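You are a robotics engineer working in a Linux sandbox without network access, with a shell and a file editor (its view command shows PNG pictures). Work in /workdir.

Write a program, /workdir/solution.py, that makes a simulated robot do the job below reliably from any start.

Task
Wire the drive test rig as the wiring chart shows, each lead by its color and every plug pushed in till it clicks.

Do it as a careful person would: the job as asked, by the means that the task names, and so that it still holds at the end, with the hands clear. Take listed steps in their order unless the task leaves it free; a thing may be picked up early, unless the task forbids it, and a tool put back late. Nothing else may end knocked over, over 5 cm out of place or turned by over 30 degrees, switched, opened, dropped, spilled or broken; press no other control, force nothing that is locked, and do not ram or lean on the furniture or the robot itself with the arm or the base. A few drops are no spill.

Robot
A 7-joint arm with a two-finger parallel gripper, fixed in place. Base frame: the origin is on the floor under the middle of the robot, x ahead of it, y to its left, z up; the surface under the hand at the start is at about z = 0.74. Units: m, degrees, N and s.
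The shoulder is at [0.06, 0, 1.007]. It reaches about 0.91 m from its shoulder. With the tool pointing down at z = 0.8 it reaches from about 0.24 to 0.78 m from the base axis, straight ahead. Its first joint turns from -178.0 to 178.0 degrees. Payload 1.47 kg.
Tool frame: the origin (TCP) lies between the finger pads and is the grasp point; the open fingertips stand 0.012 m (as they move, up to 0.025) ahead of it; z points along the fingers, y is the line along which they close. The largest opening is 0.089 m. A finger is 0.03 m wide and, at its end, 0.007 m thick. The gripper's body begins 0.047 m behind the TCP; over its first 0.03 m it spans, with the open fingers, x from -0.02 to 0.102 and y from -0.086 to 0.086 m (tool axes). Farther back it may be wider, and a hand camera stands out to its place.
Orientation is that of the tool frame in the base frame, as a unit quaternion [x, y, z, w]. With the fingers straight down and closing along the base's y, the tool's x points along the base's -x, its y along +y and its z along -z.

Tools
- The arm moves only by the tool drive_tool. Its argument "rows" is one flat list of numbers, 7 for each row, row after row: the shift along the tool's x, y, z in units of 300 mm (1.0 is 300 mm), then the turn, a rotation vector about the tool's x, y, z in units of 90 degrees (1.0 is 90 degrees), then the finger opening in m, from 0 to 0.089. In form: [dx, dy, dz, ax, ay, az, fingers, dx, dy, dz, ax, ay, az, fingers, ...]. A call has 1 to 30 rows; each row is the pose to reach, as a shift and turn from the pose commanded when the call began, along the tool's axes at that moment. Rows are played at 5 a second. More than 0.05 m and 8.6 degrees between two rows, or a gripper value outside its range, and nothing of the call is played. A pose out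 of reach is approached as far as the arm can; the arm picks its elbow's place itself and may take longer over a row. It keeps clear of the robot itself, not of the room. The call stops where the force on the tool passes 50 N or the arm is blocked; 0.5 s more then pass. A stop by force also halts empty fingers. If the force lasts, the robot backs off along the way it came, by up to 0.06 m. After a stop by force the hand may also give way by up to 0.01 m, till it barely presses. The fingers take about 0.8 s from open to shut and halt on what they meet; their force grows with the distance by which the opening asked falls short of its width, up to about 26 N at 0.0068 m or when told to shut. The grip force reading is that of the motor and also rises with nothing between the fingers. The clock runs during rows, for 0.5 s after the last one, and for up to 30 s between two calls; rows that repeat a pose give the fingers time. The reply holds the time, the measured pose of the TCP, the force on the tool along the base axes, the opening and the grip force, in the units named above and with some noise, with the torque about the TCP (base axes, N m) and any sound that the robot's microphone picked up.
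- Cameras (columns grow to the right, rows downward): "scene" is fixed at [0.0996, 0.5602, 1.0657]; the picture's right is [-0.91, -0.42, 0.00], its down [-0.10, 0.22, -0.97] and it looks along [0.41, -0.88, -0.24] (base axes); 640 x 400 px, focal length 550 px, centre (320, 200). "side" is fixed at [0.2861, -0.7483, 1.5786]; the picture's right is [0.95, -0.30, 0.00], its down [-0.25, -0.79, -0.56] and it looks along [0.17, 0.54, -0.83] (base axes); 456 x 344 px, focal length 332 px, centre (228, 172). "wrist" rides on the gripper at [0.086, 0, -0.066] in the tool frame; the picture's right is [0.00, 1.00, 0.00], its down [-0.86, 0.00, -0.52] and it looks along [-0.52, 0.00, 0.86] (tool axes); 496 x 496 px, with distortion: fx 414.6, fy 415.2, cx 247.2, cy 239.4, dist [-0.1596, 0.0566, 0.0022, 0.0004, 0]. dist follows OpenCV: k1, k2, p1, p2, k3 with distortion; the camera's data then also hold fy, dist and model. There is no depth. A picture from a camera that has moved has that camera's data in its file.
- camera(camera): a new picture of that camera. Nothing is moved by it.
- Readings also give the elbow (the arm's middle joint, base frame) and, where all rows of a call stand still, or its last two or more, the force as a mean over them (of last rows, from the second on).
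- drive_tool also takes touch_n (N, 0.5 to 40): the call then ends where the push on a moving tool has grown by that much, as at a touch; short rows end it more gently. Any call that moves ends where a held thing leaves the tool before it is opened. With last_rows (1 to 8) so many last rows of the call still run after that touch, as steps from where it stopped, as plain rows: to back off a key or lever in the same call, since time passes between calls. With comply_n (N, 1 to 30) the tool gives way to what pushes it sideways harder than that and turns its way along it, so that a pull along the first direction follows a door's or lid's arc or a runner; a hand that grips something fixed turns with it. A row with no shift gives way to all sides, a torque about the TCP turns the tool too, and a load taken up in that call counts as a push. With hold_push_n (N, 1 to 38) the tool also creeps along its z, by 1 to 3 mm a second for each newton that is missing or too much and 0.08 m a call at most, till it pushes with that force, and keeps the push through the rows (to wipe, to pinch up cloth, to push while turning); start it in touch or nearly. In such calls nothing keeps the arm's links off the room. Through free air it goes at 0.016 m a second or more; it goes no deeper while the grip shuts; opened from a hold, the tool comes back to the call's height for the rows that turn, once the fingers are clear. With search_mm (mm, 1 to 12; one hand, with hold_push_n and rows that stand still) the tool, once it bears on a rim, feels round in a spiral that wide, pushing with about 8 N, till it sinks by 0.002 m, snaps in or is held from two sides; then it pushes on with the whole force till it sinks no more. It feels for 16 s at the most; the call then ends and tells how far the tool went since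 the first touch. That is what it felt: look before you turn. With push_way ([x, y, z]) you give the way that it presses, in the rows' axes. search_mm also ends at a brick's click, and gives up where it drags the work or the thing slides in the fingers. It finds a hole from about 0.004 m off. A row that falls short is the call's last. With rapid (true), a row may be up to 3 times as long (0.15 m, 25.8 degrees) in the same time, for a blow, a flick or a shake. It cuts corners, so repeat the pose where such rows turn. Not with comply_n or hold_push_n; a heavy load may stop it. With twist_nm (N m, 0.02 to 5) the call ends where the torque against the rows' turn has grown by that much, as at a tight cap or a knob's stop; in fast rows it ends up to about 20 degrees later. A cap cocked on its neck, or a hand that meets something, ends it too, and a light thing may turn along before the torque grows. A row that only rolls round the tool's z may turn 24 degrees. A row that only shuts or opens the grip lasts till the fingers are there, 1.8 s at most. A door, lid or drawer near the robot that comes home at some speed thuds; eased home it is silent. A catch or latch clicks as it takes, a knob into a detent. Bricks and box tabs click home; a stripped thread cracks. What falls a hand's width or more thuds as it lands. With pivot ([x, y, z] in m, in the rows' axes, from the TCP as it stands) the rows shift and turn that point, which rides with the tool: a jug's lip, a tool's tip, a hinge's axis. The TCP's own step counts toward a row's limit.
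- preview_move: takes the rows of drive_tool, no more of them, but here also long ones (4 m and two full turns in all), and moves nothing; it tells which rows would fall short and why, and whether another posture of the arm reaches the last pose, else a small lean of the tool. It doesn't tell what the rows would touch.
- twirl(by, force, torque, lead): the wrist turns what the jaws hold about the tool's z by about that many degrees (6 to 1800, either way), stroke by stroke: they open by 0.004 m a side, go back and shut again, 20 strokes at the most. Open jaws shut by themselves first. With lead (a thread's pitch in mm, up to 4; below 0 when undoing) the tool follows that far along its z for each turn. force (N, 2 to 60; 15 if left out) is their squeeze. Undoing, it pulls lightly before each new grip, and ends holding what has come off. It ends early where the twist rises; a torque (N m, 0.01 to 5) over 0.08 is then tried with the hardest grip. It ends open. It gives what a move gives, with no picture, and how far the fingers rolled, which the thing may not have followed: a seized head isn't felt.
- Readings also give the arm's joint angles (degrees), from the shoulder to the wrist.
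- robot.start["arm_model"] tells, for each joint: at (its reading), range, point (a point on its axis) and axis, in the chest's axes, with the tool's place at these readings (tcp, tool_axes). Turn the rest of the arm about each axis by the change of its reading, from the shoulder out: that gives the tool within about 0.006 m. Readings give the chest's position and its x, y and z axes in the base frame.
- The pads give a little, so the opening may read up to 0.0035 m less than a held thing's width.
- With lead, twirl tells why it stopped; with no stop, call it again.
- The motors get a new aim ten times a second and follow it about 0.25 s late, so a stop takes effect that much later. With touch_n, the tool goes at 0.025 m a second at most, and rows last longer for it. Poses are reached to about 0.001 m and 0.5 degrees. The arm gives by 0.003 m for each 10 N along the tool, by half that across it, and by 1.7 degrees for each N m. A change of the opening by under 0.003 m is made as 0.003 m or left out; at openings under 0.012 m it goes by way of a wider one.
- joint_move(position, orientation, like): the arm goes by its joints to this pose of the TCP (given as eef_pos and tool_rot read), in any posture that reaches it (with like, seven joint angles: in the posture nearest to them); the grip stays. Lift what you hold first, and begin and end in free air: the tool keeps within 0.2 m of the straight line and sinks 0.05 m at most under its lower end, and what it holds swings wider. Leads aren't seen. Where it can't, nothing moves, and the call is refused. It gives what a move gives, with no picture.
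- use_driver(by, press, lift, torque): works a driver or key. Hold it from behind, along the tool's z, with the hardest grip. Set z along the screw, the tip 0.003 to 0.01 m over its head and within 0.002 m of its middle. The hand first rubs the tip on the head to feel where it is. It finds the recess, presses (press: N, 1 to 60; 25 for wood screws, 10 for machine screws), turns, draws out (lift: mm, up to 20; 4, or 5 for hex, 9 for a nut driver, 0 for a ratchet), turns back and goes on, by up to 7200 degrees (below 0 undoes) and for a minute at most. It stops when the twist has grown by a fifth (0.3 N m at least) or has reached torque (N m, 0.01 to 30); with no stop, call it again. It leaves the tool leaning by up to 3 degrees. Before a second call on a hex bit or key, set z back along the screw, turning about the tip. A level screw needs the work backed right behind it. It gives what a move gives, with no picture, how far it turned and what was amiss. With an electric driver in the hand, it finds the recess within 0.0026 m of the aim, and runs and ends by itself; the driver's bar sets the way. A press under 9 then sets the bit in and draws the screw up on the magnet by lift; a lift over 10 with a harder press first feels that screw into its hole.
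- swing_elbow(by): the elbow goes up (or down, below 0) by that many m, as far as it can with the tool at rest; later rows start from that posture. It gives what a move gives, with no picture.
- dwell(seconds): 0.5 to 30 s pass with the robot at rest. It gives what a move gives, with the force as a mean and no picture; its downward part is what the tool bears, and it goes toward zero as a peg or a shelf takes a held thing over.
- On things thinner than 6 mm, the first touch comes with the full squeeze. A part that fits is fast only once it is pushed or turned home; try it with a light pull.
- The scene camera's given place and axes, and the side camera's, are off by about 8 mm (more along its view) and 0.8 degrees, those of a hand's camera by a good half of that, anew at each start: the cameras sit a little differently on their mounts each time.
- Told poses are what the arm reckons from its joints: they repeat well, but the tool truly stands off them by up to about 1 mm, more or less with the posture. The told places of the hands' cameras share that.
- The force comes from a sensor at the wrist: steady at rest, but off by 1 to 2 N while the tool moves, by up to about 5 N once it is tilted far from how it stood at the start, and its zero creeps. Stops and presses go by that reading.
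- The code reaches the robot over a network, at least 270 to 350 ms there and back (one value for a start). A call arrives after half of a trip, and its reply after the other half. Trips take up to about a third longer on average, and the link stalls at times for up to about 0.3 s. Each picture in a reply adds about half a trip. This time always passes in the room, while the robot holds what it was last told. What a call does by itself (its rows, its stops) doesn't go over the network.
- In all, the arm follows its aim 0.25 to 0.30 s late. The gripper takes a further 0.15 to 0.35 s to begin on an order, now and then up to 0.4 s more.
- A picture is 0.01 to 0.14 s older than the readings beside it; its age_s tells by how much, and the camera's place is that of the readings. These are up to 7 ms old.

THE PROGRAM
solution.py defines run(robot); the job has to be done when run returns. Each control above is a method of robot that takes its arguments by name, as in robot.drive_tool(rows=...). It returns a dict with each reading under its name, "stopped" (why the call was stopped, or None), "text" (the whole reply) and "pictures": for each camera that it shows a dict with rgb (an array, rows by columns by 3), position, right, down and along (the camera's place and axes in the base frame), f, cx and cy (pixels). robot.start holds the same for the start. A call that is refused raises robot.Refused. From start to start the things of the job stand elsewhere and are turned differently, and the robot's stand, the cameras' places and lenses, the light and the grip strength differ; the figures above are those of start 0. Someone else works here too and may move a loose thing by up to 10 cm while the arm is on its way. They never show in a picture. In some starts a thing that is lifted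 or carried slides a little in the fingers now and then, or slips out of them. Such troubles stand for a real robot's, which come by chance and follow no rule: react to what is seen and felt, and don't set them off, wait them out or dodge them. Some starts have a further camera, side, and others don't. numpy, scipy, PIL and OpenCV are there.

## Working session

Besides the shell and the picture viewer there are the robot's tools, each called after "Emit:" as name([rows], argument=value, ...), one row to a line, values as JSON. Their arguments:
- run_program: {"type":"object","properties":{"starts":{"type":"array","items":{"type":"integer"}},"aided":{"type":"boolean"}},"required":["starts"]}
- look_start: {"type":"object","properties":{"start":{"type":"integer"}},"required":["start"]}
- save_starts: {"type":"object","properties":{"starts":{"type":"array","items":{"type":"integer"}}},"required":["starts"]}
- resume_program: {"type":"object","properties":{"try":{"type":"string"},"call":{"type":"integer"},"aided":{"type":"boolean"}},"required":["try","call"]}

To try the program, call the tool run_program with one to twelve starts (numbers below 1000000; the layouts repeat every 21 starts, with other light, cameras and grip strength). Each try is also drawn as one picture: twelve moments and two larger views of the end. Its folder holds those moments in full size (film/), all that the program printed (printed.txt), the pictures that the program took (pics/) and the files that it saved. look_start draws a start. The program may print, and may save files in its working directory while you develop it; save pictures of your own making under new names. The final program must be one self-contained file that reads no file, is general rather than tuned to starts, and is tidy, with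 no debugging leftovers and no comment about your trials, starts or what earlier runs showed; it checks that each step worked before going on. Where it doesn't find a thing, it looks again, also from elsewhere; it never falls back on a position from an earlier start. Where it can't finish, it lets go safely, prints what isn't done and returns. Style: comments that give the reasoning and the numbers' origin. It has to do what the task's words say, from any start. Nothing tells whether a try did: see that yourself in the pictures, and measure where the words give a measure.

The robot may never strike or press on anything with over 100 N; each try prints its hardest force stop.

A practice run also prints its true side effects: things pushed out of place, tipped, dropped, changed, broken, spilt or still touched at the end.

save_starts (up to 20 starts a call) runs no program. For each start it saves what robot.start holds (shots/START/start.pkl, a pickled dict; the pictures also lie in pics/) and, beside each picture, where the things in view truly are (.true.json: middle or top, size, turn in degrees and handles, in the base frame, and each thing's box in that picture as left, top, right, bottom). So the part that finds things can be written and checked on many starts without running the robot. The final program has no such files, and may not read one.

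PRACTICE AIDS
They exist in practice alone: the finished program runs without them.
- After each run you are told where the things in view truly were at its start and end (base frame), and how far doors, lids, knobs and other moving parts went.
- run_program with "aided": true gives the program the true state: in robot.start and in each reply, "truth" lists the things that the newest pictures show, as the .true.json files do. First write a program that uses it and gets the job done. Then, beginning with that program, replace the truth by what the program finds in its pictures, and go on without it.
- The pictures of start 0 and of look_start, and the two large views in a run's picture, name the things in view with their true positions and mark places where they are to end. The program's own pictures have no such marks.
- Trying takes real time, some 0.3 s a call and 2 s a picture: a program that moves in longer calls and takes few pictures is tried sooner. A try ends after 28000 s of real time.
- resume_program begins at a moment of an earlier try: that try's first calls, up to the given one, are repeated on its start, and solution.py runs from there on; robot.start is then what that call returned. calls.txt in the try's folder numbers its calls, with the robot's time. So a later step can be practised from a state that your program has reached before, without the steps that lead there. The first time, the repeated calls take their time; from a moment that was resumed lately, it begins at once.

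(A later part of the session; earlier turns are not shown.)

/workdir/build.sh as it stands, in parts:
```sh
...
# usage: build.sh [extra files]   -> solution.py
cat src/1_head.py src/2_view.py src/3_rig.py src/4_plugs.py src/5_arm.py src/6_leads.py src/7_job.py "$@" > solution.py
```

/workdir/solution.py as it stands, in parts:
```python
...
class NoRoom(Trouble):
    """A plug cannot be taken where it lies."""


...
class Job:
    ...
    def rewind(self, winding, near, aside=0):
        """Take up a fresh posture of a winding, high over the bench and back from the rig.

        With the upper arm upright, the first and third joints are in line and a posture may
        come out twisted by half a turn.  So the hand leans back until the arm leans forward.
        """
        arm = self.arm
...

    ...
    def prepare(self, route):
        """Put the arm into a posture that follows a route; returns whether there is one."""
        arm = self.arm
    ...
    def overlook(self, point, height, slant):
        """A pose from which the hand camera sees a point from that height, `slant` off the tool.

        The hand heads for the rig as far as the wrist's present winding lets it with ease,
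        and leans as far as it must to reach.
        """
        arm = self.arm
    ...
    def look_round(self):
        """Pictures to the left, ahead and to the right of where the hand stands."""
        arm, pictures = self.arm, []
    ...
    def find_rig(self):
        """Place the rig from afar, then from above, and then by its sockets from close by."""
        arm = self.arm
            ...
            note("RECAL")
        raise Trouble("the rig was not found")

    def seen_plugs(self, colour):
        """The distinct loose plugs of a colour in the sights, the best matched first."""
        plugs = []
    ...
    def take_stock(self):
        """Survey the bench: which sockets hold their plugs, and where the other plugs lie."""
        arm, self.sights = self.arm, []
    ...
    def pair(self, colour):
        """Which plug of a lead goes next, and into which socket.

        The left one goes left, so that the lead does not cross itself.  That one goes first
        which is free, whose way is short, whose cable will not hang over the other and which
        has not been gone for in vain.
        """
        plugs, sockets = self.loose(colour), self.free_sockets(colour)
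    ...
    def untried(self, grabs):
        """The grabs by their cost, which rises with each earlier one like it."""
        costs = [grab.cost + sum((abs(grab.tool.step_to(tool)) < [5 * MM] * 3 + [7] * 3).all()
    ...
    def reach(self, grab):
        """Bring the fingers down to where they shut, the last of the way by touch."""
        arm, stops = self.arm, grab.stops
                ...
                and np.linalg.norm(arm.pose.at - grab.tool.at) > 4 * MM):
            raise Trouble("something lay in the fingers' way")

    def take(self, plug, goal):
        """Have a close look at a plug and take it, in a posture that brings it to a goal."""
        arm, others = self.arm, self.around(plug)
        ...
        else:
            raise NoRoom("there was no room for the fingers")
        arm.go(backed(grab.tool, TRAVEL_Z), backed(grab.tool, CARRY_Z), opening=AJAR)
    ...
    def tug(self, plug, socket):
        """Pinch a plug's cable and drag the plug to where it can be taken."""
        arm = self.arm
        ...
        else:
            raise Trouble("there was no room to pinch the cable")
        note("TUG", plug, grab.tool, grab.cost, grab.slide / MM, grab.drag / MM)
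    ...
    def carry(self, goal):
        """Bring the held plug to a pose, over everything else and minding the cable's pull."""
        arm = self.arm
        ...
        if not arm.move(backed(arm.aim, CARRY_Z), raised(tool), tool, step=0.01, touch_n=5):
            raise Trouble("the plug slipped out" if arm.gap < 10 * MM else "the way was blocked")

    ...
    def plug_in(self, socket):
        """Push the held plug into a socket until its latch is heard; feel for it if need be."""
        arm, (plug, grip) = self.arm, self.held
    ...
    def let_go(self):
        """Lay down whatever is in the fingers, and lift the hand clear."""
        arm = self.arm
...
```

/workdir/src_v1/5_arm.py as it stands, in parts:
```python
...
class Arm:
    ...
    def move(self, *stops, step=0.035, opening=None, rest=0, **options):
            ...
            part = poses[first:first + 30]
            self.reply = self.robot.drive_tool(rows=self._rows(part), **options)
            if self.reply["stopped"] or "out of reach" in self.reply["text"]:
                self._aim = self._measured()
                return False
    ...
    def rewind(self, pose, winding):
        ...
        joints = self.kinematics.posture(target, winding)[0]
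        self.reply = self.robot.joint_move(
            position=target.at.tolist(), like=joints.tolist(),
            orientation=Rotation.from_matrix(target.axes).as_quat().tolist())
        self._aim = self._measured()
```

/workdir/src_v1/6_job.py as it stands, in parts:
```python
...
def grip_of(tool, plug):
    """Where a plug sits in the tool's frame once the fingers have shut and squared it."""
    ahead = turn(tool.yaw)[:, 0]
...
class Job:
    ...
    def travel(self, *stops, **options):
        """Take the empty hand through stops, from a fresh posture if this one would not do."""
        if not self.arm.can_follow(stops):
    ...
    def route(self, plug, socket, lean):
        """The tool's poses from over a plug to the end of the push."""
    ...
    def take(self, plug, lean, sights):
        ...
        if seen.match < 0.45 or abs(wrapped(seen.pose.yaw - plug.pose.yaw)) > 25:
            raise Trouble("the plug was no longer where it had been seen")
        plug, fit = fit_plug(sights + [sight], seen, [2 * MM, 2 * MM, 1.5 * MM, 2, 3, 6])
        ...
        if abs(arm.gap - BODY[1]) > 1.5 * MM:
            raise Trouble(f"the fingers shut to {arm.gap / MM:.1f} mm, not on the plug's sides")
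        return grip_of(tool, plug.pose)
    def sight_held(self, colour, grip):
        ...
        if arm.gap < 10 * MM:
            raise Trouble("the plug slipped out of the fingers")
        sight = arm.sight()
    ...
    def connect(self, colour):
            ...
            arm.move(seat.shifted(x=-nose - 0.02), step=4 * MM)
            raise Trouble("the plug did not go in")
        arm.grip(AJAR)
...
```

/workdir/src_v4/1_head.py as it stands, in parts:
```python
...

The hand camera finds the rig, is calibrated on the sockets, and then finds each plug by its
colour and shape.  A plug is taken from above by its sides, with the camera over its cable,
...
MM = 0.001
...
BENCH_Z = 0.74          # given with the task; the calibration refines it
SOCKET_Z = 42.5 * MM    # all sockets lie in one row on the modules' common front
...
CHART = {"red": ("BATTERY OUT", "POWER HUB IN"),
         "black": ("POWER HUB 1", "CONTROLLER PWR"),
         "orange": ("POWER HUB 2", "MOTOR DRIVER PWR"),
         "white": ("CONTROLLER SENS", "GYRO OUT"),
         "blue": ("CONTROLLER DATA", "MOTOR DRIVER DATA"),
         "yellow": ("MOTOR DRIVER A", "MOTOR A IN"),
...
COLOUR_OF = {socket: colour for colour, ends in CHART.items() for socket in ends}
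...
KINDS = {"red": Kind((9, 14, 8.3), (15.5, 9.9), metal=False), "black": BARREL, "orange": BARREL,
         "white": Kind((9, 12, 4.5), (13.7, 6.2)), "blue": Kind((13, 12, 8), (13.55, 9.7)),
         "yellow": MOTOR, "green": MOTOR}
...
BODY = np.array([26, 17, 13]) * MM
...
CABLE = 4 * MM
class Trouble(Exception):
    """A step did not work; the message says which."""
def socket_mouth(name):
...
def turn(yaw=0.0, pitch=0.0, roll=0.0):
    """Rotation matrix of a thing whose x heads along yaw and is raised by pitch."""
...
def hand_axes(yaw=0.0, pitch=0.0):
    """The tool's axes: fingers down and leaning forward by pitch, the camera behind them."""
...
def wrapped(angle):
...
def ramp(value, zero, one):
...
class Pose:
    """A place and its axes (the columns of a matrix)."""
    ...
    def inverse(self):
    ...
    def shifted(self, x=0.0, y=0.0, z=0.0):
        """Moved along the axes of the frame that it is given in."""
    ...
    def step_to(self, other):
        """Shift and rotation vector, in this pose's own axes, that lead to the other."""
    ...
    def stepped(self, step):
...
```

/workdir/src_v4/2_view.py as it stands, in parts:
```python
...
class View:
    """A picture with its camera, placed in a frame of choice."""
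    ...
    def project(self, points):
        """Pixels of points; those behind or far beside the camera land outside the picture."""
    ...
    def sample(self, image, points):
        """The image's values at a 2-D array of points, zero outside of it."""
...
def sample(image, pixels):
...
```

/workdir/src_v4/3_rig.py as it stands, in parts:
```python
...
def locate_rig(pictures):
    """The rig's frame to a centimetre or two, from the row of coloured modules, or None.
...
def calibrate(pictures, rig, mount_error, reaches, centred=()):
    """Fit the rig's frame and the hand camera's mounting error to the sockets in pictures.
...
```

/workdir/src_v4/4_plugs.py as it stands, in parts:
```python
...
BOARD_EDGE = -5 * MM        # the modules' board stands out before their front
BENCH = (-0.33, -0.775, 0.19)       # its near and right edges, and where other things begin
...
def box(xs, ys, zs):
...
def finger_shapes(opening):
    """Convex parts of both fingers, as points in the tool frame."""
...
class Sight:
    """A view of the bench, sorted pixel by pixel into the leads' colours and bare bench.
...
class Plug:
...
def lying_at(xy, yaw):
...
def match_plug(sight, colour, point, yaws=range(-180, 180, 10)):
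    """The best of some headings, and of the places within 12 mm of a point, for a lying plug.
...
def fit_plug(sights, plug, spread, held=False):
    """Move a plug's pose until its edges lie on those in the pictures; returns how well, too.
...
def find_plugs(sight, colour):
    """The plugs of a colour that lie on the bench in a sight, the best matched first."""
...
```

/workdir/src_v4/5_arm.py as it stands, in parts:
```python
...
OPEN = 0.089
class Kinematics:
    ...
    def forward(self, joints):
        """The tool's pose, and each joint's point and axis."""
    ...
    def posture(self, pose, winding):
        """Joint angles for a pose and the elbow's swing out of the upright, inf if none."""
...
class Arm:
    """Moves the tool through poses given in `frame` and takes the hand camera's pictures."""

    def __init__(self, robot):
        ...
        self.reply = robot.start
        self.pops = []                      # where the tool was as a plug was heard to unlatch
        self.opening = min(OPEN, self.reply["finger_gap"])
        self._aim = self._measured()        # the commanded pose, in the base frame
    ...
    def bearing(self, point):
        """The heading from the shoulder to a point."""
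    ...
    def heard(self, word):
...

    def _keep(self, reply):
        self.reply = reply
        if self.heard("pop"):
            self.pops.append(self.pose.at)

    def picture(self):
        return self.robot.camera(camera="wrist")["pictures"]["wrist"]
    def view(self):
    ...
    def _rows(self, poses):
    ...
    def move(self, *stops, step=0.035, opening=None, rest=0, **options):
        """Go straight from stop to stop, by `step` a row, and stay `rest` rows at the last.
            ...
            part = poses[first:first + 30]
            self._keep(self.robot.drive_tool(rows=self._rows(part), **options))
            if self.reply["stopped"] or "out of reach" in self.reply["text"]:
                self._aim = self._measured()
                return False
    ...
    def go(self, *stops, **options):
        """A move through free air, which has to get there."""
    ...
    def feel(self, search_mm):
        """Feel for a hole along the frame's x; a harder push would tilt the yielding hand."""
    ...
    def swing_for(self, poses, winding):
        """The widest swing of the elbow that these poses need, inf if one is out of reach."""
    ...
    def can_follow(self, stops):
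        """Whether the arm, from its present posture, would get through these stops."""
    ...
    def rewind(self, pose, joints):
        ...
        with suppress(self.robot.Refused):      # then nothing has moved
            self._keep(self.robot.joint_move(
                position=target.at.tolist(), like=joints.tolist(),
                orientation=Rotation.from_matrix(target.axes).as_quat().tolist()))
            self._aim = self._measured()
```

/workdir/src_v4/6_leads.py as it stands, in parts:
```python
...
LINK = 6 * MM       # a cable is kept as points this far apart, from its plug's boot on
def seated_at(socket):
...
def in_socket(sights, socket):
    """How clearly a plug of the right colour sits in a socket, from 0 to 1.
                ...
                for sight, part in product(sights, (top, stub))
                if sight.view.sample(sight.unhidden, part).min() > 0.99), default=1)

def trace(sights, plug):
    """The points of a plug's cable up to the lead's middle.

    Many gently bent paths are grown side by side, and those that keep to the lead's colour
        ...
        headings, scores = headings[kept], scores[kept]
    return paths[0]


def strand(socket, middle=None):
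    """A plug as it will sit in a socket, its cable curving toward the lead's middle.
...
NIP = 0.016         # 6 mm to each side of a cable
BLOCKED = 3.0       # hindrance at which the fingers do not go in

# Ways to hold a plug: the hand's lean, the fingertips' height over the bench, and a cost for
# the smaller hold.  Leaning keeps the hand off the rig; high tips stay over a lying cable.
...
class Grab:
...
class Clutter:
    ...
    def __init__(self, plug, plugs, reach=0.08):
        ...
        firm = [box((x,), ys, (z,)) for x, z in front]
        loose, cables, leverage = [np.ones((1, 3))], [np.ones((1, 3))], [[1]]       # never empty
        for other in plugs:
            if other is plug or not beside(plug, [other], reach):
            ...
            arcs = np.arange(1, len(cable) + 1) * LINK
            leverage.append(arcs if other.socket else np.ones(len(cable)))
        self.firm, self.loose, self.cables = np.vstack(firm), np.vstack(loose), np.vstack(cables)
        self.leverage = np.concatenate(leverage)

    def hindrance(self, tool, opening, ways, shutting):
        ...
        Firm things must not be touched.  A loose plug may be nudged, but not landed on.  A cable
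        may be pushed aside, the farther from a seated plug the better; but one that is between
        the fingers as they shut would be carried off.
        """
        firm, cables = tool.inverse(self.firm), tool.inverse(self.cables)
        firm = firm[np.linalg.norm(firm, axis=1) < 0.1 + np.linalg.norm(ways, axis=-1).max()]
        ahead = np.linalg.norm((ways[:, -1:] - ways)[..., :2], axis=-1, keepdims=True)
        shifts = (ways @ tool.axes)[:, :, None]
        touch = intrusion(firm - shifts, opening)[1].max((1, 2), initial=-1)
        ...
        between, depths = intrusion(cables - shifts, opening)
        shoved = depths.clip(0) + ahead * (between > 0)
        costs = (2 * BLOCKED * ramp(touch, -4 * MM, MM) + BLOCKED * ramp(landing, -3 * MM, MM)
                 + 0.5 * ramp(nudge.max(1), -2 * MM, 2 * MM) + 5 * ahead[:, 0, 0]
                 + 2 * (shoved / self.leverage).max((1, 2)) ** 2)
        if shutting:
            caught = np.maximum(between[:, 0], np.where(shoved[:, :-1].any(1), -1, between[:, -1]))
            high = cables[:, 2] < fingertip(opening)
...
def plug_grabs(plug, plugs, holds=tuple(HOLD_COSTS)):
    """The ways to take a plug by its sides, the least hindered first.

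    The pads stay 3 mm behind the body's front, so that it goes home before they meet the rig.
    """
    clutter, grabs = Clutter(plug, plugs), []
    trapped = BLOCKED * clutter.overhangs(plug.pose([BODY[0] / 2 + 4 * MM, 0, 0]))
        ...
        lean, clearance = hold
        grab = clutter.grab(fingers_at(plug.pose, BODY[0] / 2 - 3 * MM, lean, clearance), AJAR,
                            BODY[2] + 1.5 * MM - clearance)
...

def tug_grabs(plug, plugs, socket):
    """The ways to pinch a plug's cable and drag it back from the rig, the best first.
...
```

View /workdir/v/a.png

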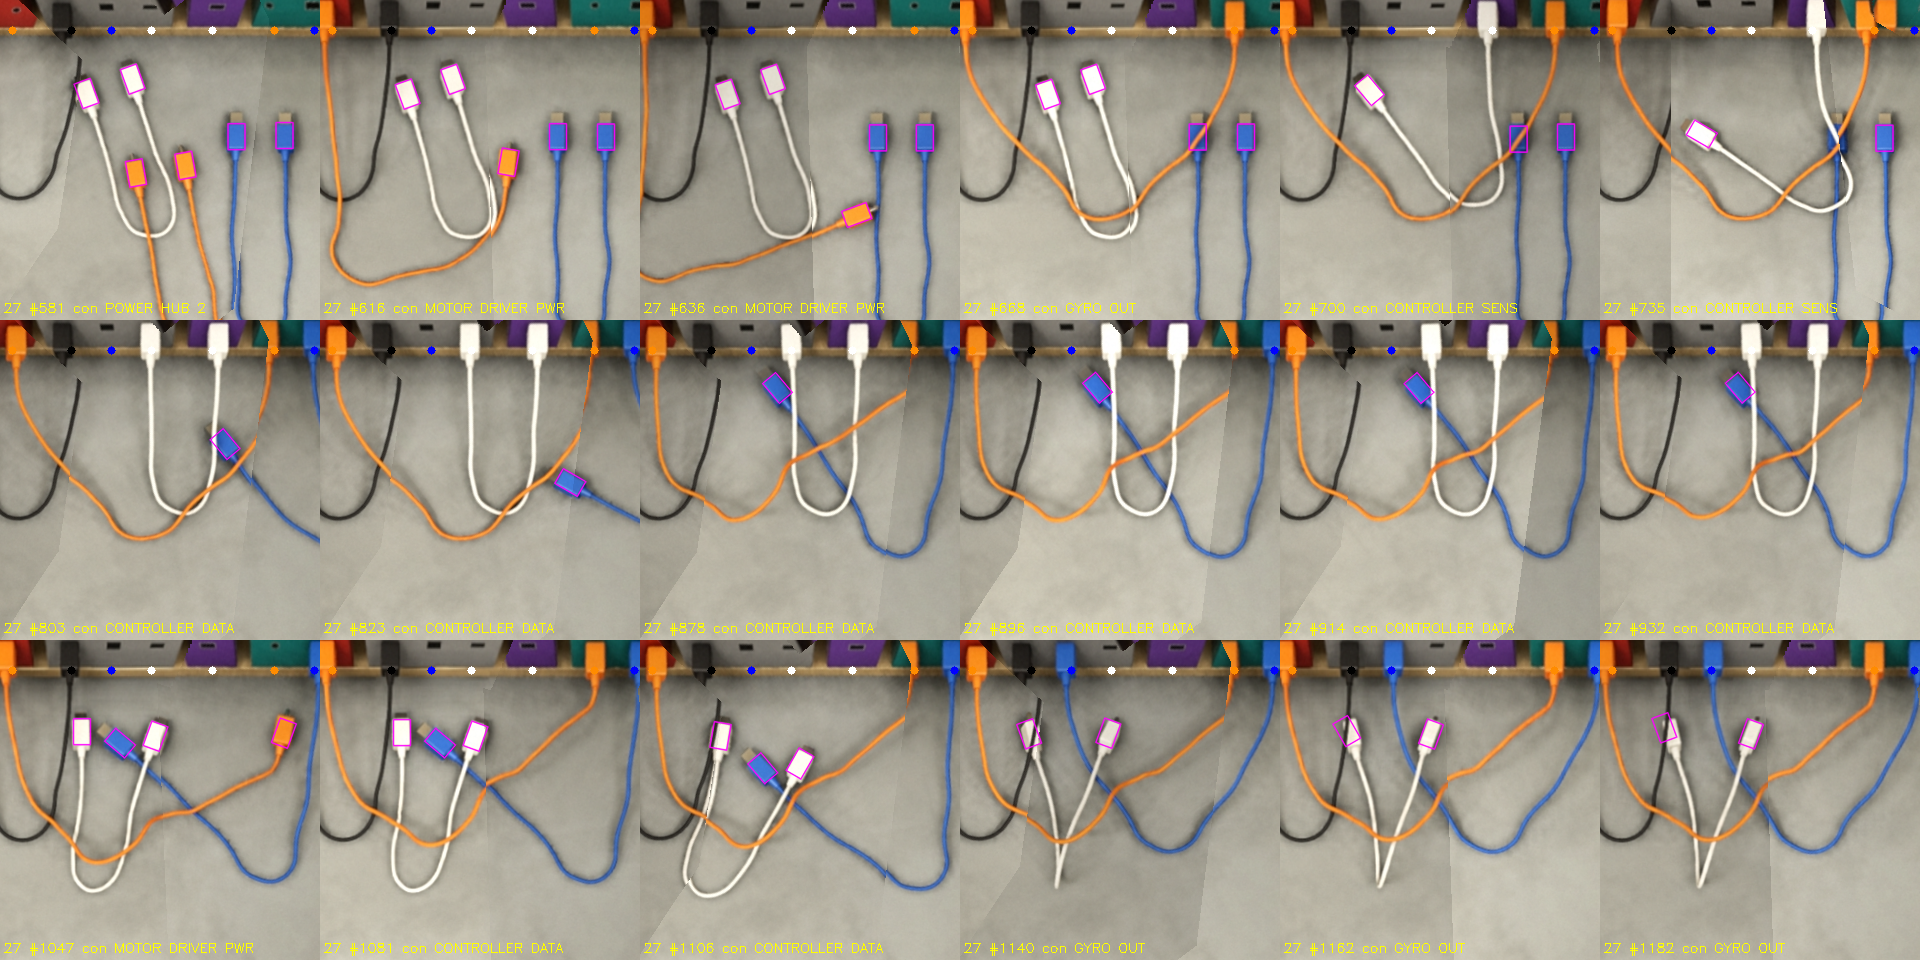

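```bash
cd /workdir && python - <<'EOF'
import re
def sub(f,a,b,n=1):
    s=open(f).read(); assert s.count(a)>=1,(f,a); assert n!=1 or s.count(a)==1,(f,a,s.count(a)); open(f,'w').write(s.replace(a,b))

# ---- arm
f='src/5_arm.py'
sub(f,'''        self.pops = []                      # where the tool was as a plug was heard to unlatch
''','')
sub(f,'''    def _keep(self, reply):
        self.reply = reply
        if self.heard("pop"):
            self.pops.append(self.pose.at)

''','')
sub(f,'self._keep(self.robot.drive_tool(rows=self._rows(part), **options))','self.reply = self.robot.drive_tool(rows=self._rows(part), **options)')
sub(f,'''        self._keep(self.robot.drive_tool(
            rows=self._rows([self._aim] * 10), hold_push_n=10, search_mm=search_mm,
            push_way=self.aim.axes[0].tolist()))''','''        self.reply = self.robot.drive_tool(
            rows=self._rows([self._aim] * 10), hold_push_n=10, search_mm=search_mm,
            push_way=self.aim.axes[0].tolist())''')
sub(f,'''            self._keep(self.robot.joint_move(
                position=target.at.tolist(), like=joints.tolist(),
                orientation=Rotation.from_matrix(target.axes).as_quat().tolist()))''','''            self.reply = self.robot.joint_move(
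                position=target.at.tolist(), like=joints.tolist(),
                orientation=Rotation.from_matrix(target.axes).as_quat().tolist())''')

# ---- leads
f='src/6_leads.py'
sub(f,'''                if sight.view.sample(sight.unhidden, part).min() > 0.99), default=1)''','''                if sight.view.sample(sight.unhidden, part).min() > 0.99), default=0.5)''')
sub(f,'''    """The points of a plug's cable up to the lead's middle.
''','''    """The plug with the points of its cable up to the lead's middle, and how well they fit.
''')
sub(f,'''    return paths[0]

''','''    return replace(plug, cable=paths[0]), scores[0]


def with_cable(sights, plug):
    """The plug with its cable traced.  A loose one's nose is the end that has no cable."""
    flipped = replace(plug, pose=lying_at(plug.pose.at, plug.pose.yaw + 180))
    return max((trace(sights, end) for end in [plug] + [flipped] * (not plug.socket)),
               key=lambda traced: traced[1])[0]

''')
sub(f,'''BLOCKED = 3.0       # hindrance at which the fingers do not go in
''','''BLOCKED = 3.0       # hindrance at which the fingers do not go in
PAD_FRONT = BODY[0] / 2 - 5 * MM        # so that the plug goes home before the pads meet the rig
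''')
sub(f,'''        loose, cables, leverage = [np.ones((1, 3))], [np.ones((1, 3))], [[1]]       # never empty
''','''        loose, cables = [np.ones((1, 3))], [np.ones((1, 3))]        # never empty
        leverage, across = [[1]], [[0]]
''')
sub(f,'''            leverage.append(arcs if other.socket else np.ones(len(cable)))
''','''            leverage.append(arcs if other.socket else np.ones(len(cable)))
            across.append(abs(np.gradient(cable[:, 1])) / LINK * bool(other.socket))
''')
sub(f,'''        self.leverage = np.concatenate(leverage)
''','''        self.leverage, self.across = np.concatenate(leverage), np.concatenate(across)
''')
sub(f,'''        may be pushed aside, the farther from a seated plug the better; but one that is between
        the fingers as they shut would be carried off.
''','''        may be pushed aside, the farther from a seated plug the better.  But a seated loop is
        taut once pushed 15 mm away from the rig, and a cable that is between the fingers as they
        shut would be carried off.
''')
sub(f,'''        ahead = np.linalg.norm((ways[:, -1:] - ways)[..., :2], axis=-1, keepdims=True)
''','''        to_go = ways[:, -1:] - ways
        ahead = np.linalg.norm(to_go[..., :2], axis=-1, keepdims=True)
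''')
sub(f,'''        shoved = depths.clip(0) + ahead * (between > 0)
''','''        shoved = depths.clip(0) + ahead * (between > 0)
        stretched = (between > 0) * self.across * -to_go[..., :1]
''')
sub(f,'''                 + 2 * (shoved / self.leverage).max((1, 2)) ** 2)
''','''                 + 2 * (shoved / self.leverage).max((1, 2)) ** 2
                 + 2 * ramp(stretched.max((1, 2)), 0, 15 * MM))
''')
sub(f,'''    """The ways to take a plug by its sides, the least hindered first.

    The pads stay 3 mm behind the body's front, so that it goes home before they meet the rig.
    """
''','''    """The ways to take a plug by its sides, the least hindered first."""
''')
sub(f,'''        grab = clutter.grab(fingers_at(plug.pose, BODY[0] / 2 - 3 * MM, lean, clearance), AJAR,''','''        grab = clutter.grab(fingers_at(plug.pose, PAD_FRONT, lean, clearance), AJAR,''')
a=open(f).read(); i=a.index('def tug_grabs'); j=a.index('# ----',i)
a=a[:i]+'''def way_out(plug, others):
    """How far a plug has to be drawn back, lest its front lift another cable."""
    tip = BODY[0] / 2 + KINDS[plug.colour].nose[0] * MM
    x, y, _ = plug.pose.inverse(np.vstack([other.cable for other in others] + [np.ones(3)])).T
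    over = (abs(y) < BODY[1] / 2) & (x > -BODY[0] / 2) & (x < tip + CABLE / 2)
    return tip + CABLE - x[over].min() if over.any() else 0.0


def tug_grabs(plug, plugs, socket):
    """The ways to pinch a plug's cable and drag it back from the rig, the best first.

    They are judged by the room for the fingers, by that for taking the plug afterward, even if
    the springy lead should push it part of the way back, and by its way to the socket.
    """
    others = [other for other in plugs if other is not plug]
    drags = box((-0.045, -0.07), np.arange(-0.06, 0.065, 0.015), (0,))
    after = [np.mean([hindrance(replace(plug, pose=plug.pose.shifted(*drag * share)), others)
                      for share in ([1, 1, 0], [0.5, 0.8, 0])])
             + 3 * np.linalg.norm(plug.pose.at + drag - socket_mouth(socket)) for drag in drags]
    ways = drags[:, None] * np.linspace(0, 1, 10)[:, None] + [0, 0, 2 * MM]
    clutter, grabs = Clutter(plug, others, reach=0.28), []
    for link, lean in product(range(2, len(plug.cable) - 2, 2), (0, 12, -12)):
        along = plug.cable[link - 2] - plug.cable[link + 2]
        yaw = wrapped(2 * np.degrees(np.arctan2(along[1], along[0]))) / 2   # either way round
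        tool = fingers_at(Pose(plug.cable[link], turn(yaw)), 15 * MM, lean, MM)
        grab = clutter.grab(tool, NIP, 2 * CABLE)
        if grab.cost < BLOCKED and tool.at[0] < BOARD_EDGE:
            # The nearer the pinch, the better the plug follows.  Nothing goes near an edge.
            costs = (grab.cost + clutter.hindrance(tool, CABLE, ways, shutting=False) + after
                     + 0.03 * (link + abs(lean))
                     + BLOCKED * ((tool.at + drags)[:, :2] < np.add(BENCH[:2], 0.04)).any(1))
            grabs += [replace(grab, cost=costs[i], drag=drags[i]) for i in np.argsort(costs)[:3]]
    return sorted(grabs, key=lambda grab: grab.cost)


'''+a[j:]
open(f,'w').write(a)
EOF
cat > src/7_job.py <<'EOF'
# ---------------------------------------------------------------------------------------------
# The job
# ---------------------------------------------------------------------------------------------

CARRY_Z = 0.085         # TCP height at which fingertips and a held plug pass over seated plugs
TRAVEL_Z = 0.12         # and at which they pass over the modules
TAUT_Z = 0.24           # and at which any seated cable that hung on a finger would be taut
EASY = 1.2              # hindrance up to which a plug is taken without thought of a tug
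TRIES = 12              # steps spent on one lead before it is given up
GENTLE = 3              # N: the least that is surely felt on the move; a latch bears 7 N
GIVE = np.array([0.35, 0.2, 0.2]) * MM      # what the hand yields to 1 N on a held plug

# The hand's poses for the calibration, about a point on the row of sockets: mm, yaw and lean.
CLOSE_UPS = [((-30, 100, 120), 0, 20), ((-35, 20, 115), 25, 15), ((-25, 0, 115), 0, 0),
             ((-35, -20, 115), -25, 15), ((-60, 0, 110), 0, 35), ((-30, -100, 120), 0, 20)]


class NoRoom(Trouble):
    """A plug cannot be taken where it lies."""


class NoRoute(Trouble):
    """No posture of the arm both takes a plug as it lies and brings it to its goal."""


def raised(pose, z=CARRY_Z):
    return pose.shifted(z=max(0.0, z - pose.at[2]))


def grip_of(tool, plug):
    """Where a plug sits in the tool's frame once the fingers have shut and squared it."""
    ahead = turn(tool.yaw)[:, 0]
    at = tool.at + ahead * ((plug.at - tool.at) @ ahead)
    return tool.inverse @ Pose(np.r_[at[:2], plug.at[2]], turn(tool.yaw))


def lean_of(grip):
    """How far the hand leans while it holds a plug level."""
    return np.degrees(np.arcsin(grip.axes[2, 0]))


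class Job:
    def __init__(self, robot):
        self.robot = robot
        self.arm = Arm(robot)
        self.close_ups = []         # pictures of the sockets, and of plugs in the fingers' middle,
        self.centred = []           # for the calibration
        self.filled = set()         # sockets that hold their plugs
        self.unsound = []           # those plugs among them that were last seen standing out
        self.plugs = []             # seated and loose, as last seen
        self.sights = []            # what they were seen in
        self.held = None            # the plug in the fingers and its pose in the tool's frame
        self.tackled = []           # where plugs lay when they were gone for,
        self.grabbed = []           # and where the fingers have gone down
        self.tries = dict.fromkeys(CHART, 0)
        self.presses = dict.fromkeys(SOCKETS, 0)

    # -- Getting about --------------------------------------------------------------------------

    def rewind(self, winding, near, aside=0):
        """Take up a fresh posture of a winding, high over the bench and back from the rig.

        With the upper arm upright, the first and third joints are in line and a posture may
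        come out twisted by half a turn.  So the hand leans back until the arm leans forward.
        """
        arm = self.arm
        at = np.array([-0.13, np.clip(near[1], -0.62, -0.05), 0.2])
        for lean in (0, -10, -20, -30, -40):
            pose = Pose(at, hand_axes(arm.bearing(at) + aside * winding, lean))
            joints = arm.kinematics.posture(arm.frame @ pose, winding)[0]
            if joints[1] > 20:
                break
        arm.move(raised(arm.aim, 0.17))
        arm.rewind(pose, joints)

    def travel(self, *stops, **options):
        """Take the empty hand through stops, from a fresh posture if this one would not do."""
        if not self.arm.can_follow(stops):
            self.rewind(self.arm.winding, stops[-1].at, aside=20)
        self.arm.go(*stops, **options)

    def prepare(self, route):
        """Put the arm into a posture that follows a route; returns whether there is one."""
        arm = self.arm
        swings = {winding: arm.swing_for(route[::-1], winding) for winding in (1, -1)}
        note("swings", swings, arm.winding, arm.at_ease)
        if swings[arm.winding] < 40 and arm.at_ease and arm.can_follow(route):
            return True
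        winding = min(swings, key=swings.get)
        for aside in (0, 25) if swings[winding] < 70 else ():
            self.rewind(winding, route[0].at, aside)
            if arm.can_follow(route):
                return True
        return False

    # -- Looking --------------------------------------------------------------------------------

    def overlook(self, point, height, slant):
        """A pose from which the hand camera sees a point from that height, `slant` off the tool.

        The hand heads for the rig as far as the wrist's present winding lets it with ease,
        and leans as far as it must to reach.
        """
        arm = self.arm
        yaw = arm.winding * max(0.0, arm.winding * arm.bearing(point) + 15)
        # The camera sits 86 mm behind and 66 mm above the TCP.
        offset = [86 * MM - height * np.tan(np.radians(slant)), 0, height - 66 * MM]
        for lean in (-10, 0, 10, 20, 30):
            pose = Pose(point + turn(yaw, lean) @ offset, hand_axes(yaw, lean))
            if arm.swing_for([pose], arm.winding) < np.inf:
                break
        return pose

    def sweep(self, x, ys, z, height, slant):
        """Pictures of points along the row, each with the tool's pose; the nearer end first."""
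        arm, shots = self.arm, []
        for y in ys if arm.pose.at[1] > np.mean(ys) else ys[::-1]:
            with suppress(Trouble):     # wherever the hand stopped, the picture is true
                self.travel(raised(arm.aim, TRAVEL_Z),
                            self.overlook(np.array([x, y, z]), height, slant), opening=OPEN)
            shots.append((arm.picture(), arm.frame @ arm.pose))
        return shots

    def survey(self, between=False):
        """Pictures that cover the bench before the rig.

        For a second look the hand goes between its usual places, and sees from farther back.
        """
        if between:
            return self.sweep(-0.1, [0.06, -0.11, -0.33, -0.55, -0.72], 0, height=0.3, slant=35)
        return self.sweep(-0.16, [0.0, -0.22, -0.44, -0.66], 0, height=0.36, slant=27)

    def sorted_out(self, shots):
        arm = self.arm
        return [Sight(View(picture, arm.frame, arm.mount_error), arm.frame.inverse @ tool, OPEN)
                for picture, tool in shots]

    def look_round(self):
        """Pictures to the left, ahead and to the right of where the hand stands."""
        arm, pictures = self.arm, []
        at = raised(arm.aim, BENCH_Z + 0.25).at
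        for yaw in (35, 0, -35):
            arm.move(Pose(at, hand_axes(yaw, 10)))
            pictures.append(arm.picture())
        return pictures

    def find_rig(self):
        """Place the rig from afar, then from above, and then by its sockets from close by."""
        arm = self.arm
        rig = locate_rig(self.robot.start["pictures"].values()) or locate_rig(self.look_round())
        for attempt in range(3) if rig else ():
            arm.frame = rig
            rig = locate_rig([picture for picture, _ in self.survey(between=attempt == 1)])
            if not rig:
                rig = arm.frame
                continue
            arm.frame = rig
            # The station lies 18 degrees to the side that the wrist's winding serves.
            shoulder = rig.inverse(arm.kinematics.shoulder)
            station = np.array([0, np.clip(shoulder[1] + 0.32 * arm.winding * shoulder[0],
                                           -0.53, -0.13), 0])
            self.rewind(arm.winding, station, aside=20)
            self.close_ups = []
            for at, yaw, lean in CLOSE_UPS:
                with suppress(Trouble):
                    self.travel(Pose(station + np.array(at) * MM, hand_axes(yaw, lean)), rest=1)
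                self.close_ups.append(arm.picture())
            arm.frame, arm.mount_error, agreeing = calibrate(
                self.close_ups, rig, np.zeros(6), [20 * MM, 8 * MM, 3 * MM])
            note("calibrated", arm.frame, arm.mount_error, agreeing)
            if agreeing.sum() >= 14:        # of the 22 to 26 sockets that the six pictures show
                return
            note("RECAL")
        raise Trouble("the rig was not found")

    def seen_plugs(self, colour):
        """The distinct loose plugs of a colour in the sights, the best matched first."""
        plugs = []
        for plug in sorted((plug for sight in self.sights for plug in find_plugs(sight, colour)),
                           key=lambda plug: -plug.match):
            if plug.match > 0.55 and all(np.linalg.norm(plug.pose.at - other.pose.at) > 14 * MM
                                         for other in plugs):
                plugs.append(plug)
        return plugs

    def count_ends(self, colour):
        """A lead's loose plugs.  A socket counts as emptied or filled if they bear that out."""
        evidence = {socket: in_socket(self.sights, socket) for socket in CHART[colour]}
        if not self.free_sockets(colour) and min(evidence.values()) > 0.4:
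            return []
        plugs = self.seen_plugs(colour)
        for socket in sorted(evidence, key=evidence.get):
            surplus = len(plugs) - len(self.free_sockets(colour))
            note("DOUBT", socket, evidence[socket], surplus) if socket in self.filled and evidence[socket] < 0.4 else None
            if surplus > 0 and evidence[socket] < 0.4:
                note("OUT", socket) if socket in self.filled else None
                self.filled.discard(socket)
            elif surplus < 0 and evidence[socket] > 0.7:
                note("IN", socket) if socket not in self.filled else None
                self.filled.add(socket)
        return plugs[:len(self.free_sockets(colour))]

    def take_stock(self):
        """Survey the bench: which sockets hold their plugs, and where the other plugs lie."""
        self.sights = []
        for between in (False, True):
            self.sights += self.sorted_out(self.survey(between))
            loose = [plug for colour in CHART for plug in self.count_ends(colour)]
            if len(loose) + len(self.filled) == len(SOCKETS):
                break
            note("MISSING", between, [c for c in CHART if len(self.free_sockets(c)) > sum(p.colour == c for p in loose)])
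        seated = [Plug(COLOUR_OF[socket], seated_at(socket), socket=socket)
                  for socket in SOCKETS if socket in self.filled]
        self.plugs = [with_cable(self.sights, plug) for plug in seated + loose]
        note("FLIP", [q for p, q in zip(seated + loose, self.plugs) if p.pose is not q.pose]) if any(p.pose is not q.pose for p, q in zip(seated + loose, self.plugs)) else None
        note("stock", self.plugs, len(self.sights), self.arm.frame, self.arm.mount_error)

    def inspect(self):
        """Look at the seated plugs from close by, for any that a pull has eased out again.

        Plugs that are home measure within 1 mm and 3 degrees; eased ones stand out by 3 mm.
        """
        sights = self.sorted_out(self.sweep(-BODY[0] / 2, -np.linspace(0.05, 0.62, 5), SOCKET_Z,
                                            height=0.16, slant=30))
        self.unsound = []
        for plug in (plug for plug in self.plugs if plug.socket):
            sight = min(sights, key=lambda sight: abs(
                sight.view.project(plug.pose.at)[0] - sight.view.centre[0]))
            seen, fit = fit_plug([sight], plug, [4 * MM, 1.5 * MM, 0.5 * MM, 0, 2, 8])
            note("seat", plug.socket, plug.pose.step_to(seen.pose), fit)
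            if seen.pose.at[0] < plug.pose.at[0] - 1.7 * MM or abs(seen.pose.yaw) > 6 or fit < 0.33:
                note("UNSOUND", plug.socket, plug.pose.step_to(seen.pose), fit)
                self.unsound.append(seen)

    # -- Deciding -------------------------------------------------------------------------------

    def free_sockets(self, colour):
        return [socket for socket in CHART[colour] if socket not in self.filled]

    def around(self, plug):
        return [other for other in self.plugs if other is not plug]

    def pair(self, colour):
        """Which plug of a lead goes next, and into which socket.

        The left one goes left, so that the lead does not cross itself.  That one goes first
        which is free, whose way is short, whose cable will not hang over the other and which
        has not been gone for in vain.
        """
        plugs = [plug for plug in self.plugs if plug.colour == colour and not plug.socket]
        sockets = self.free_sockets(colour)
        if len(plugs) < 2:
            return plugs[0], min(sockets, key=lambda name: abs(socket_mouth(name)
                                                               - plugs[0].pose.at)[1])
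        left = sum(plug.pose.axes[:, 1] for plug in plugs)
        plugs.sort(key=lambda plug: -plug.pose.at @ left)
        costs = [np.interp(hindrance(plug, self.plugs), [0, EASY, EASY + 0.1], [0, EASY, 2 * EASY])
                 + min(hindrance(mate, [strand(socket, plug.cable[-1])]), 1.5 * EASY)
                 + 4 * np.linalg.norm((socket_mouth(socket) - plug.pose.at)[:2])
                 + sum(np.linalg.norm(at - plug.pose.at) < 8 * MM for at in self.tackled)
                 for plug, mate, socket in zip(plugs, plugs[::-1], sockets)]
        note("pair", np.array(costs))
        return plugs[np.argmin(costs)], sockets[np.argmin(costs)]

    def wire_next(self):
        """Work on the next loose plug; returns whether there was any."""
        order = [colour for colour in plan_order(self.plugs, self.sights)
                 if self.tries[colour] < TRIES]
        if not order:
            return False
        note("order", order)
        begun = [colour for colour in order if len(self.free_sockets(colour)) == 1]
        plug, socket = self.pair((begun + order)[0])
        self.tries[plug.colour] += 1
        self.tackled.append(plug.pose.at)
        note("connect", socket, plug)
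        try:
            self.take(plug, seated_at(socket))
        except NoRoom:
            self.tug(plug, socket)
        except NoRoute:
            # Both windings of the wrist can take a plug that heads away from the shoulder.
            before = seated_at(socket).at - [0.08, 0, 0]
            spot = free_spot(replace(plug, pose=lying_at(before, self.arm.bearing(before))),
                             self.around(plug))
            note("TRANSFER", plug, spot)
            self.take(plug, spot)
            self.lay_down(spot)
        else:
            self.plug_in(socket)
        return True

    def mend_next(self):
        """Press home a plug that stands out of its socket; returns whether there was any."""
        self.inspect()
        for plug in self.unsound:
            if self.presses[plug.socket] < 2:
                self.presses[plug.socket] += 1
                self.press_home(plug)
                return True
        return False

    # -- Handling a plug ------------------------------------------------------------------------

    def untried(self, grabs):
        """The grabs by their cost, which rises with each earlier one like it."""
        costs = [grab.cost + sum((abs(grab.tool.step_to(tool)) < [5 * MM] * 3 + [7] * 3).all()
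                                 for tool in self.grabbed) for grab in grabs]
        return [replace(grabs[i], cost=costs[i]) for i in np.argsort(costs)]

    def reach(self, grab):
        """Bring the fingers down to where they shut, the last of the way by touch."""
        arm, stops = self.arm, grab.stops
        self.grabbed.append(grab.tool)
        near = stops[0].at[2] + (0.04 if grab.cost > 0.15 else 0.015)
        arm.go(backed(stops[0], CARRY_Z), backed(stops[0], near), opening=grab.opening)
        if (not arm.move(*stops[-3 if grab.slide.any() else -1:], step=4 * MM, touch_n=GENTLE)
                and np.linalg.norm(arm.pose.at - grab.tool.at) > 4 * MM):
            raise Trouble("something lay in the fingers' way")

    def shut_on(self, plug, pose):
        """Shut the fingers on a plug that was seen in a pose; returns whether they hold it."""
        tool = self.arm.pose
        self.arm.grip(0.0)
        if -1.5 * MM < self.arm.gap - BODY[1] < 0.6 * MM:       # the pads give a little
            self.held = plug, grip_of(tool, pose)
        return self.held is not None

    def take(self, plug, goal):
        """Have a close look at a plug and take it, in a posture that brings it to a goal."""
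        arm, others = self.arm, self.around(plug)
        # Once tugs have not helped, a tighter place is tried, too.
        limit = min(BLOCKED, EASY + 0.3 * max(0, self.tries[plug.colour] - 3))
        grabs = [grab for grab in self.untried(plug_grabs(plug, others)) if grab.cost <= limit]
        for grab in grabs:
            end = goal @ grip_of(grab.tool, plug.pose).inverse
            if self.prepare([backed(grab.tool, TRAVEL_Z), grab.tool, backed(grab.tool, CARRY_Z),
                             raised(end.shifted(x=-0.04)), end.shifted(x=0.005)]):
                break
        else:
            if grabs and abs(wrapped(plug.pose.yaw - arm.bearing(plug.pose.at))) > 25:
                raise NoRoute("the wrist could not turn the plug that far")
            raise NoRoom("there was no room for the fingers")
        arm.go(backed(grab.tool, TRAVEL_Z), backed(grab.tool, CARRY_Z), opening=AJAR)
        sight = arm.sight()
        seen = match_plug(sight, plug.colour, plug.pose.at, plug.pose.yaw + np.arange(-30, 31, 10))
        if seen.match < 0.45:
            note("GONE", seen)
            raise Trouble("the plug was no longer where it had been seen")
        seen, fit = fit_plug([sight], seen, [2 * MM, 2 * MM, 1 * MM, 2, 3, 6])
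        planned = grab.cost  # note
        grab = plug_grabs(seen, others, [grab.hold])[0]
        note("take", seen, fit, plug.pose.step_to(seen.pose), grab.hold, planned, grab.cost, grab.slide / MM)
        if grab.cost > min(BLOCKED, limit + 1):
            raise NoRoom("there was no room for the fingers")
        self.reach(grab)
        if not self.shut_on(plug, seen.pose):
            raise Trouble(f"the fingers shut to {arm.gap / MM:.1f} mm, not on the plug's sides")
        ahead, back = turn(seen.pose.yaw)[:, 0], way_out(seen, others)
        if back and not grab.slide[2] and grab.slide @ ahead < MM:
            note("DRAW", plug.colour, back / MM, grab.slide / MM)
            lifted = arm.aim.shifted(z=CABLE)
            arm.move(lifted, lifted.shifted(*-back * ahead), step=5 * MM, touch_n=GENTLE)

    def tug(self, plug, socket):
        """Pinch a plug's cable and drag the plug to where it can be taken."""
        arm = self.arm
        for grab in self.untried(tug_grabs(plug, self.plugs, socket)):
            if self.prepare([backed(grab.tool, TRAVEL_Z), grab.tool, grab.tool.shifted(*grab.drag)]):
                break
        else:
            raise Trouble("there was no room to pinch the cable")
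        note("TUG", plug, grab.tool, grab.cost, grab.slide / MM, grab.drag / MM)
        arm.go(backed(grab.tool, TRAVEL_Z), opening=NIP)
        self.reach(grab)
        arm.grip(0.0)
        lifted = arm.aim.shifted(z=2 * MM)
        if not arm.move(lifted, lifted.shifted(*grab.drag), step=6 * MM, touch_n=GENTLE):
            note("TAUT", arm.pose.at - lifted.at, arm.force)
            arm.move(arm.aim.shifted(*-0.25 * grab.drag), step=6 * MM, touch_n=GENTLE)
        note("tugged", arm.gap)
        self.release(NIP, TAUT_Z)

    def carry(self, goal):
        """Bring the held plug to a pose, over everything else and minding the cable's pull."""
        arm = self.arm
        tool = goal @ self.held[1].inverse
        if not arm.move(backed(arm.aim, CARRY_Z), raised(tool), tool, step=0.01, touch_n=5):
            raise Trouble("the plug slipped out" if arm.gap < 10 * MM else "the way was blocked")

    def lay_down(self, spot):
        arm = self.arm
        self.carry(spot.shifted(z=0.012))
        arm.move(arm.aim.shifted(z=-0.012), step=4 * MM, touch_n=2)
        self.release(AJAR, TAUT_Z)

    def release(self, opening, height):
        """Open, and draw the fingers out the way they came, up to a height.

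        A seated cable that a finger has pushed taut rides up and hooks on the pad's upper
        edge.  Then the hand goes down again and toward the rig, till the cable falls off.
        """
        arm = self.arm
        arm.grip(opening)
        self.held, low = None, arm.aim
        for _ in range(4):
            out = backed(low, CARRY_Z).shifted(x=-3 * MM)
            if (arm.move(out, raised(out, height), step=5 * MM, touch_n=GENTLE)
                    or not arm.reply["stopped"]):
                return
            note("HOOKED", arm.pose, arm.force)
            low = low.shifted(x=np.clip(-0.06 - low.at[0], 0, 0.02))
            arm.move(Pose(np.r_[low.at[:2], arm.aim.at[2]], low.axes), low.shifted(z=BODY[2]),
                     step=5 * MM, touch_n=GENTLE)

    def regard(self):
        """Look at the held plug before the sockets: refine the calibration, and see whether
        the plug has slid in the fingers."""
        arm, (plug, grip) = self.arm, self.held
        sight = arm.sight()
        seen, fit = fit_plug([sight], Plug(plug.colour, arm.pose @ grip),
                             [3 * MM, 1 * MM, 3 * MM, 0, 6, 0], held=True)
        note("held", seen, fit, grip.step_to(arm.pose.inverse @ seen.pose), arm.pose, grip)
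        # Its rounded edges make a plug look 0.7 mm ahead and up to 2.8 degrees nose down.
        slid = grip.step_to(arm.pose.inverse @ seen.pose) * [1, 0, 1, 0, 1, 0] - [
            0.7 * MM, 0, 0, 0, 2.8 - 0.15 * lean_of(grip), 0]
        if np.linalg.norm(slid[:3]) > 1.8 * MM or abs(slid[4]) > 2.5:       # over 3 times the noise
            note("SLID", plug.colour, slid)
            self.held = plug, grip.stepped(slid)
        middle = (arm.frame @ arm.pose)(arm.pose.inverse(seen.pose.at) * [1, 0, 1])
        self.centred.append((sight.view.picture, middle, sight.view.project(seen.pose.at)[0]))
        self.close_ups.append(sight.view.picture)
        arm.frame, arm.mount_error, _ = calibrate(self.close_ups, arm.frame, arm.mount_error,
                                                  [5 * MM], self.centred)

    def press(self, line, idle, rim):
        """Push the held plug along a line through a tool pose, stage by stage, and ease off.

        On the way in, the tool advances as the push grows, up to the latch's 13 to 20 N.  So a
        nose that is still at `rim` under 12 N has missed the hole.  From 27 N on the plug would
        slide in the fingers.  The line gives way to the socket's push from the sides.
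        Returns whether the latch took, and the depth of the first touch unless it was given.
        """
        arm, aside = self.arm, np.zeros(3)
        for aim in np.arange(arm.aim.at[0] - line.at[0], 20 * MM, 2.5 * MM):
            took = arm.heard("snap") or arm.heard("click")
            load, depth = arm.force - idle, arm.pose.at[0] - line.at[0]
            note("push", round(aim / MM, 1), (line.at - arm.pose.at) / MM, -load, arm.reply.get("heard"))
            if rim is None and load[0] < -3:
                rim = depth
            if took or load[0] < -25 or load[0] < -12 and depth < rim + 1.2 * MM:
                break
            aside += 0.5 * GIVE * load * [0, 1, 1]
            arm.move(line.shifted(*aside + [aim + 2.5 * MM, 0, 0]), step=1.5 * MM, rest=2)
        arm.move(arm.aim.shifted(*GIVE * load), step=1.5 * MM)
        return took, rim

    def plug_in(self, socket):
        """Push the held plug into a socket until its latch is heard; feel for it if need be."""
        arm, (plug, grip) = self.arm, self.held
        nose, rim = KINDS[plug.colour].nose[0] * MM, None
        # From this far back, the socket's bright rim shows well apart from the plug's nose.
        waiting = seated_at(socket).shifted(x=-nose - (25 + 1.2 * lean_of(grip)) * MM)
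        self.carry(waiting)
        for search_mm in (0, 4, 7):
            arm.go(waiting @ self.held[1].inverse, step=5 * MM, rest=1)
            self.regard()
            grip, found = self.held[1], np.zeros(3)
            line = seated_at(socket) @ grip.inverse
            if line(finger_shapes(arm.gap)[0])[:, 0].max() > MM:
                raise Trouble("the plug has slid too far back in the fingers")
            arm.go(line.shifted(x=-nose - 5 * MM), step=0.01, rest=2)
            idle = arm.force
            if search_mm:
                arm.feel(search_mm)
                found = (arm.pose @ grip)([BODY[0] / 2 + nose / 2, 0, 0]) - socket_mouth(socket)
                note("FELT", socket, search_mm, found / MM, arm.pose)
            took, rim = self.press(line.shifted(0, *found[1:]), idle, rim)
            if took:
                self.filled.add(socket)
                self.release(AJAR, CARRY_Z)
                return
            note("BLOCKED", socket, search_mm, ((arm.pose @ grip).at - seated_at(socket).at) / MM, arm.gap)
            arm.move(arm.aim.shifted(x=-nose - 8 * MM), step=3 * MM)
            if arm.gap < 10 * MM:
                break
        raise Trouble("the plug did not go in")

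    def press_home(self, plug):
        """Take hold of a plug that stands out of its socket, set it straight and press it in."""
        arm = self.arm
        for lean in (0, 10, 20, 30):
            tool = fingers_at(plug.pose, PAD_FRONT - MM, lean, SOCKET_Z - 4 * MM)
            if self.prepare([backed(tool, TRAVEL_Z), tool, tool.shifted(x=0.01)]):
                break
        else:
            raise Trouble("the plug was out of reach")
        arm.go(backed(tool, TRAVEL_Z), opening=AJAR)
        self.reach(Grab(tool, AJAR, np.zeros(3), cost=1))
        arm.move(arm.aim, rest=2)
        idle = arm.force
        if self.shut_on(plug, plug.pose):
            line = seated_at(plug.socket) @ self.held[1].inverse
            arm.move(line.shifted(x=arm.aim.at[0] - line.at[0]), step=MM, rest=2)
            took, _ = self.press(line, idle, rim=-np.inf)
            note("PRESS", plug.socket, took, arm.gap, (arm.pose.at - line.at) / MM)
        elif arm.gap < 10 * MM:
            note("EMPTY", plug.socket)
            self.filled.discard(plug.socket)
        self.release(AJAR, CARRY_Z)

    def let_go(self):
        """Lay down whatever is in the fingers, and lift the hand clear."""
        arm = self.arm
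        if self.held and arm.gap > 10 * MM:
            plug, grip = self.held
            try:
                self.lay_down(free_spot(replace(plug, pose=arm.pose @ grip), self.around(plug)))
                return
            except Trouble:     # then straight down, clear of the seated plugs
                back = arm.aim.shifted(x=min(0.0, -0.07 - arm.aim.at[0]))
                arm.move(back, back.shifted(z=BODY[2] / 2 - (back @ grip).at[2]), step=5 * MM,
                         touch_n=GENTLE)
        self.release(AJAR if arm.gap > NIP - MM else NIP, TAUT_Z)

    def do(self):
        self.find_rig()
        for _ in range(70):     # 14 plugs, and room for setbacks
            try:
                self.take_stock()
                if not (self.wire_next() or self.mend_next()):
                    break
            except Trouble as trouble:
                note("TROUBLE", trouble)
                print(f"Setback: {trouble}.")
                self.let_go()
        self.arm.move(raised(self.arm.aim, TAUT_Z).shifted(x=-0.05))


def run(robot):
    job = Job(robot)
    try:
        job.do()
    except (Trouble, robot.Refused) as trouble:
        print(f"Giving up: {trouble}.")
        with suppress(robot.Refused):
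            job.let_go()
    undone = ([socket for socket in SOCKETS if socket not in job.filled]
              + [plug.socket for plug in job.unsound if plug.socket in job.filled])
    for socket in undone:
        print(f"Not done: the {COLOUR_OF[socket]} plug is not home in {socket}.")
    if not undone:
        print("All plugs are home.")
EOF
grep -n "trace(" *.py | grep -v "^solution\|^base\|^main" | head
```

```text
lib.py:76:            out+=[(c,p.pose.at,p.pose.axes,p.match,trace(sights,p)) for p in found[:2]]
t_trace.py:12:            tr=trace(sights,p); poly(im,tr); cv2.circle(im,tuple(px(tr[-1]).astype(int)),3,(0,255,255),-1)
t_trace.py:18:        tr=trace(sights,Plug(COLOUR_OF[k],seated_at(k))); poly(im,tr); cv2.circle(im,tuple(px(tr[-1]).astype(int)),3,(0,255,255),-1)
```

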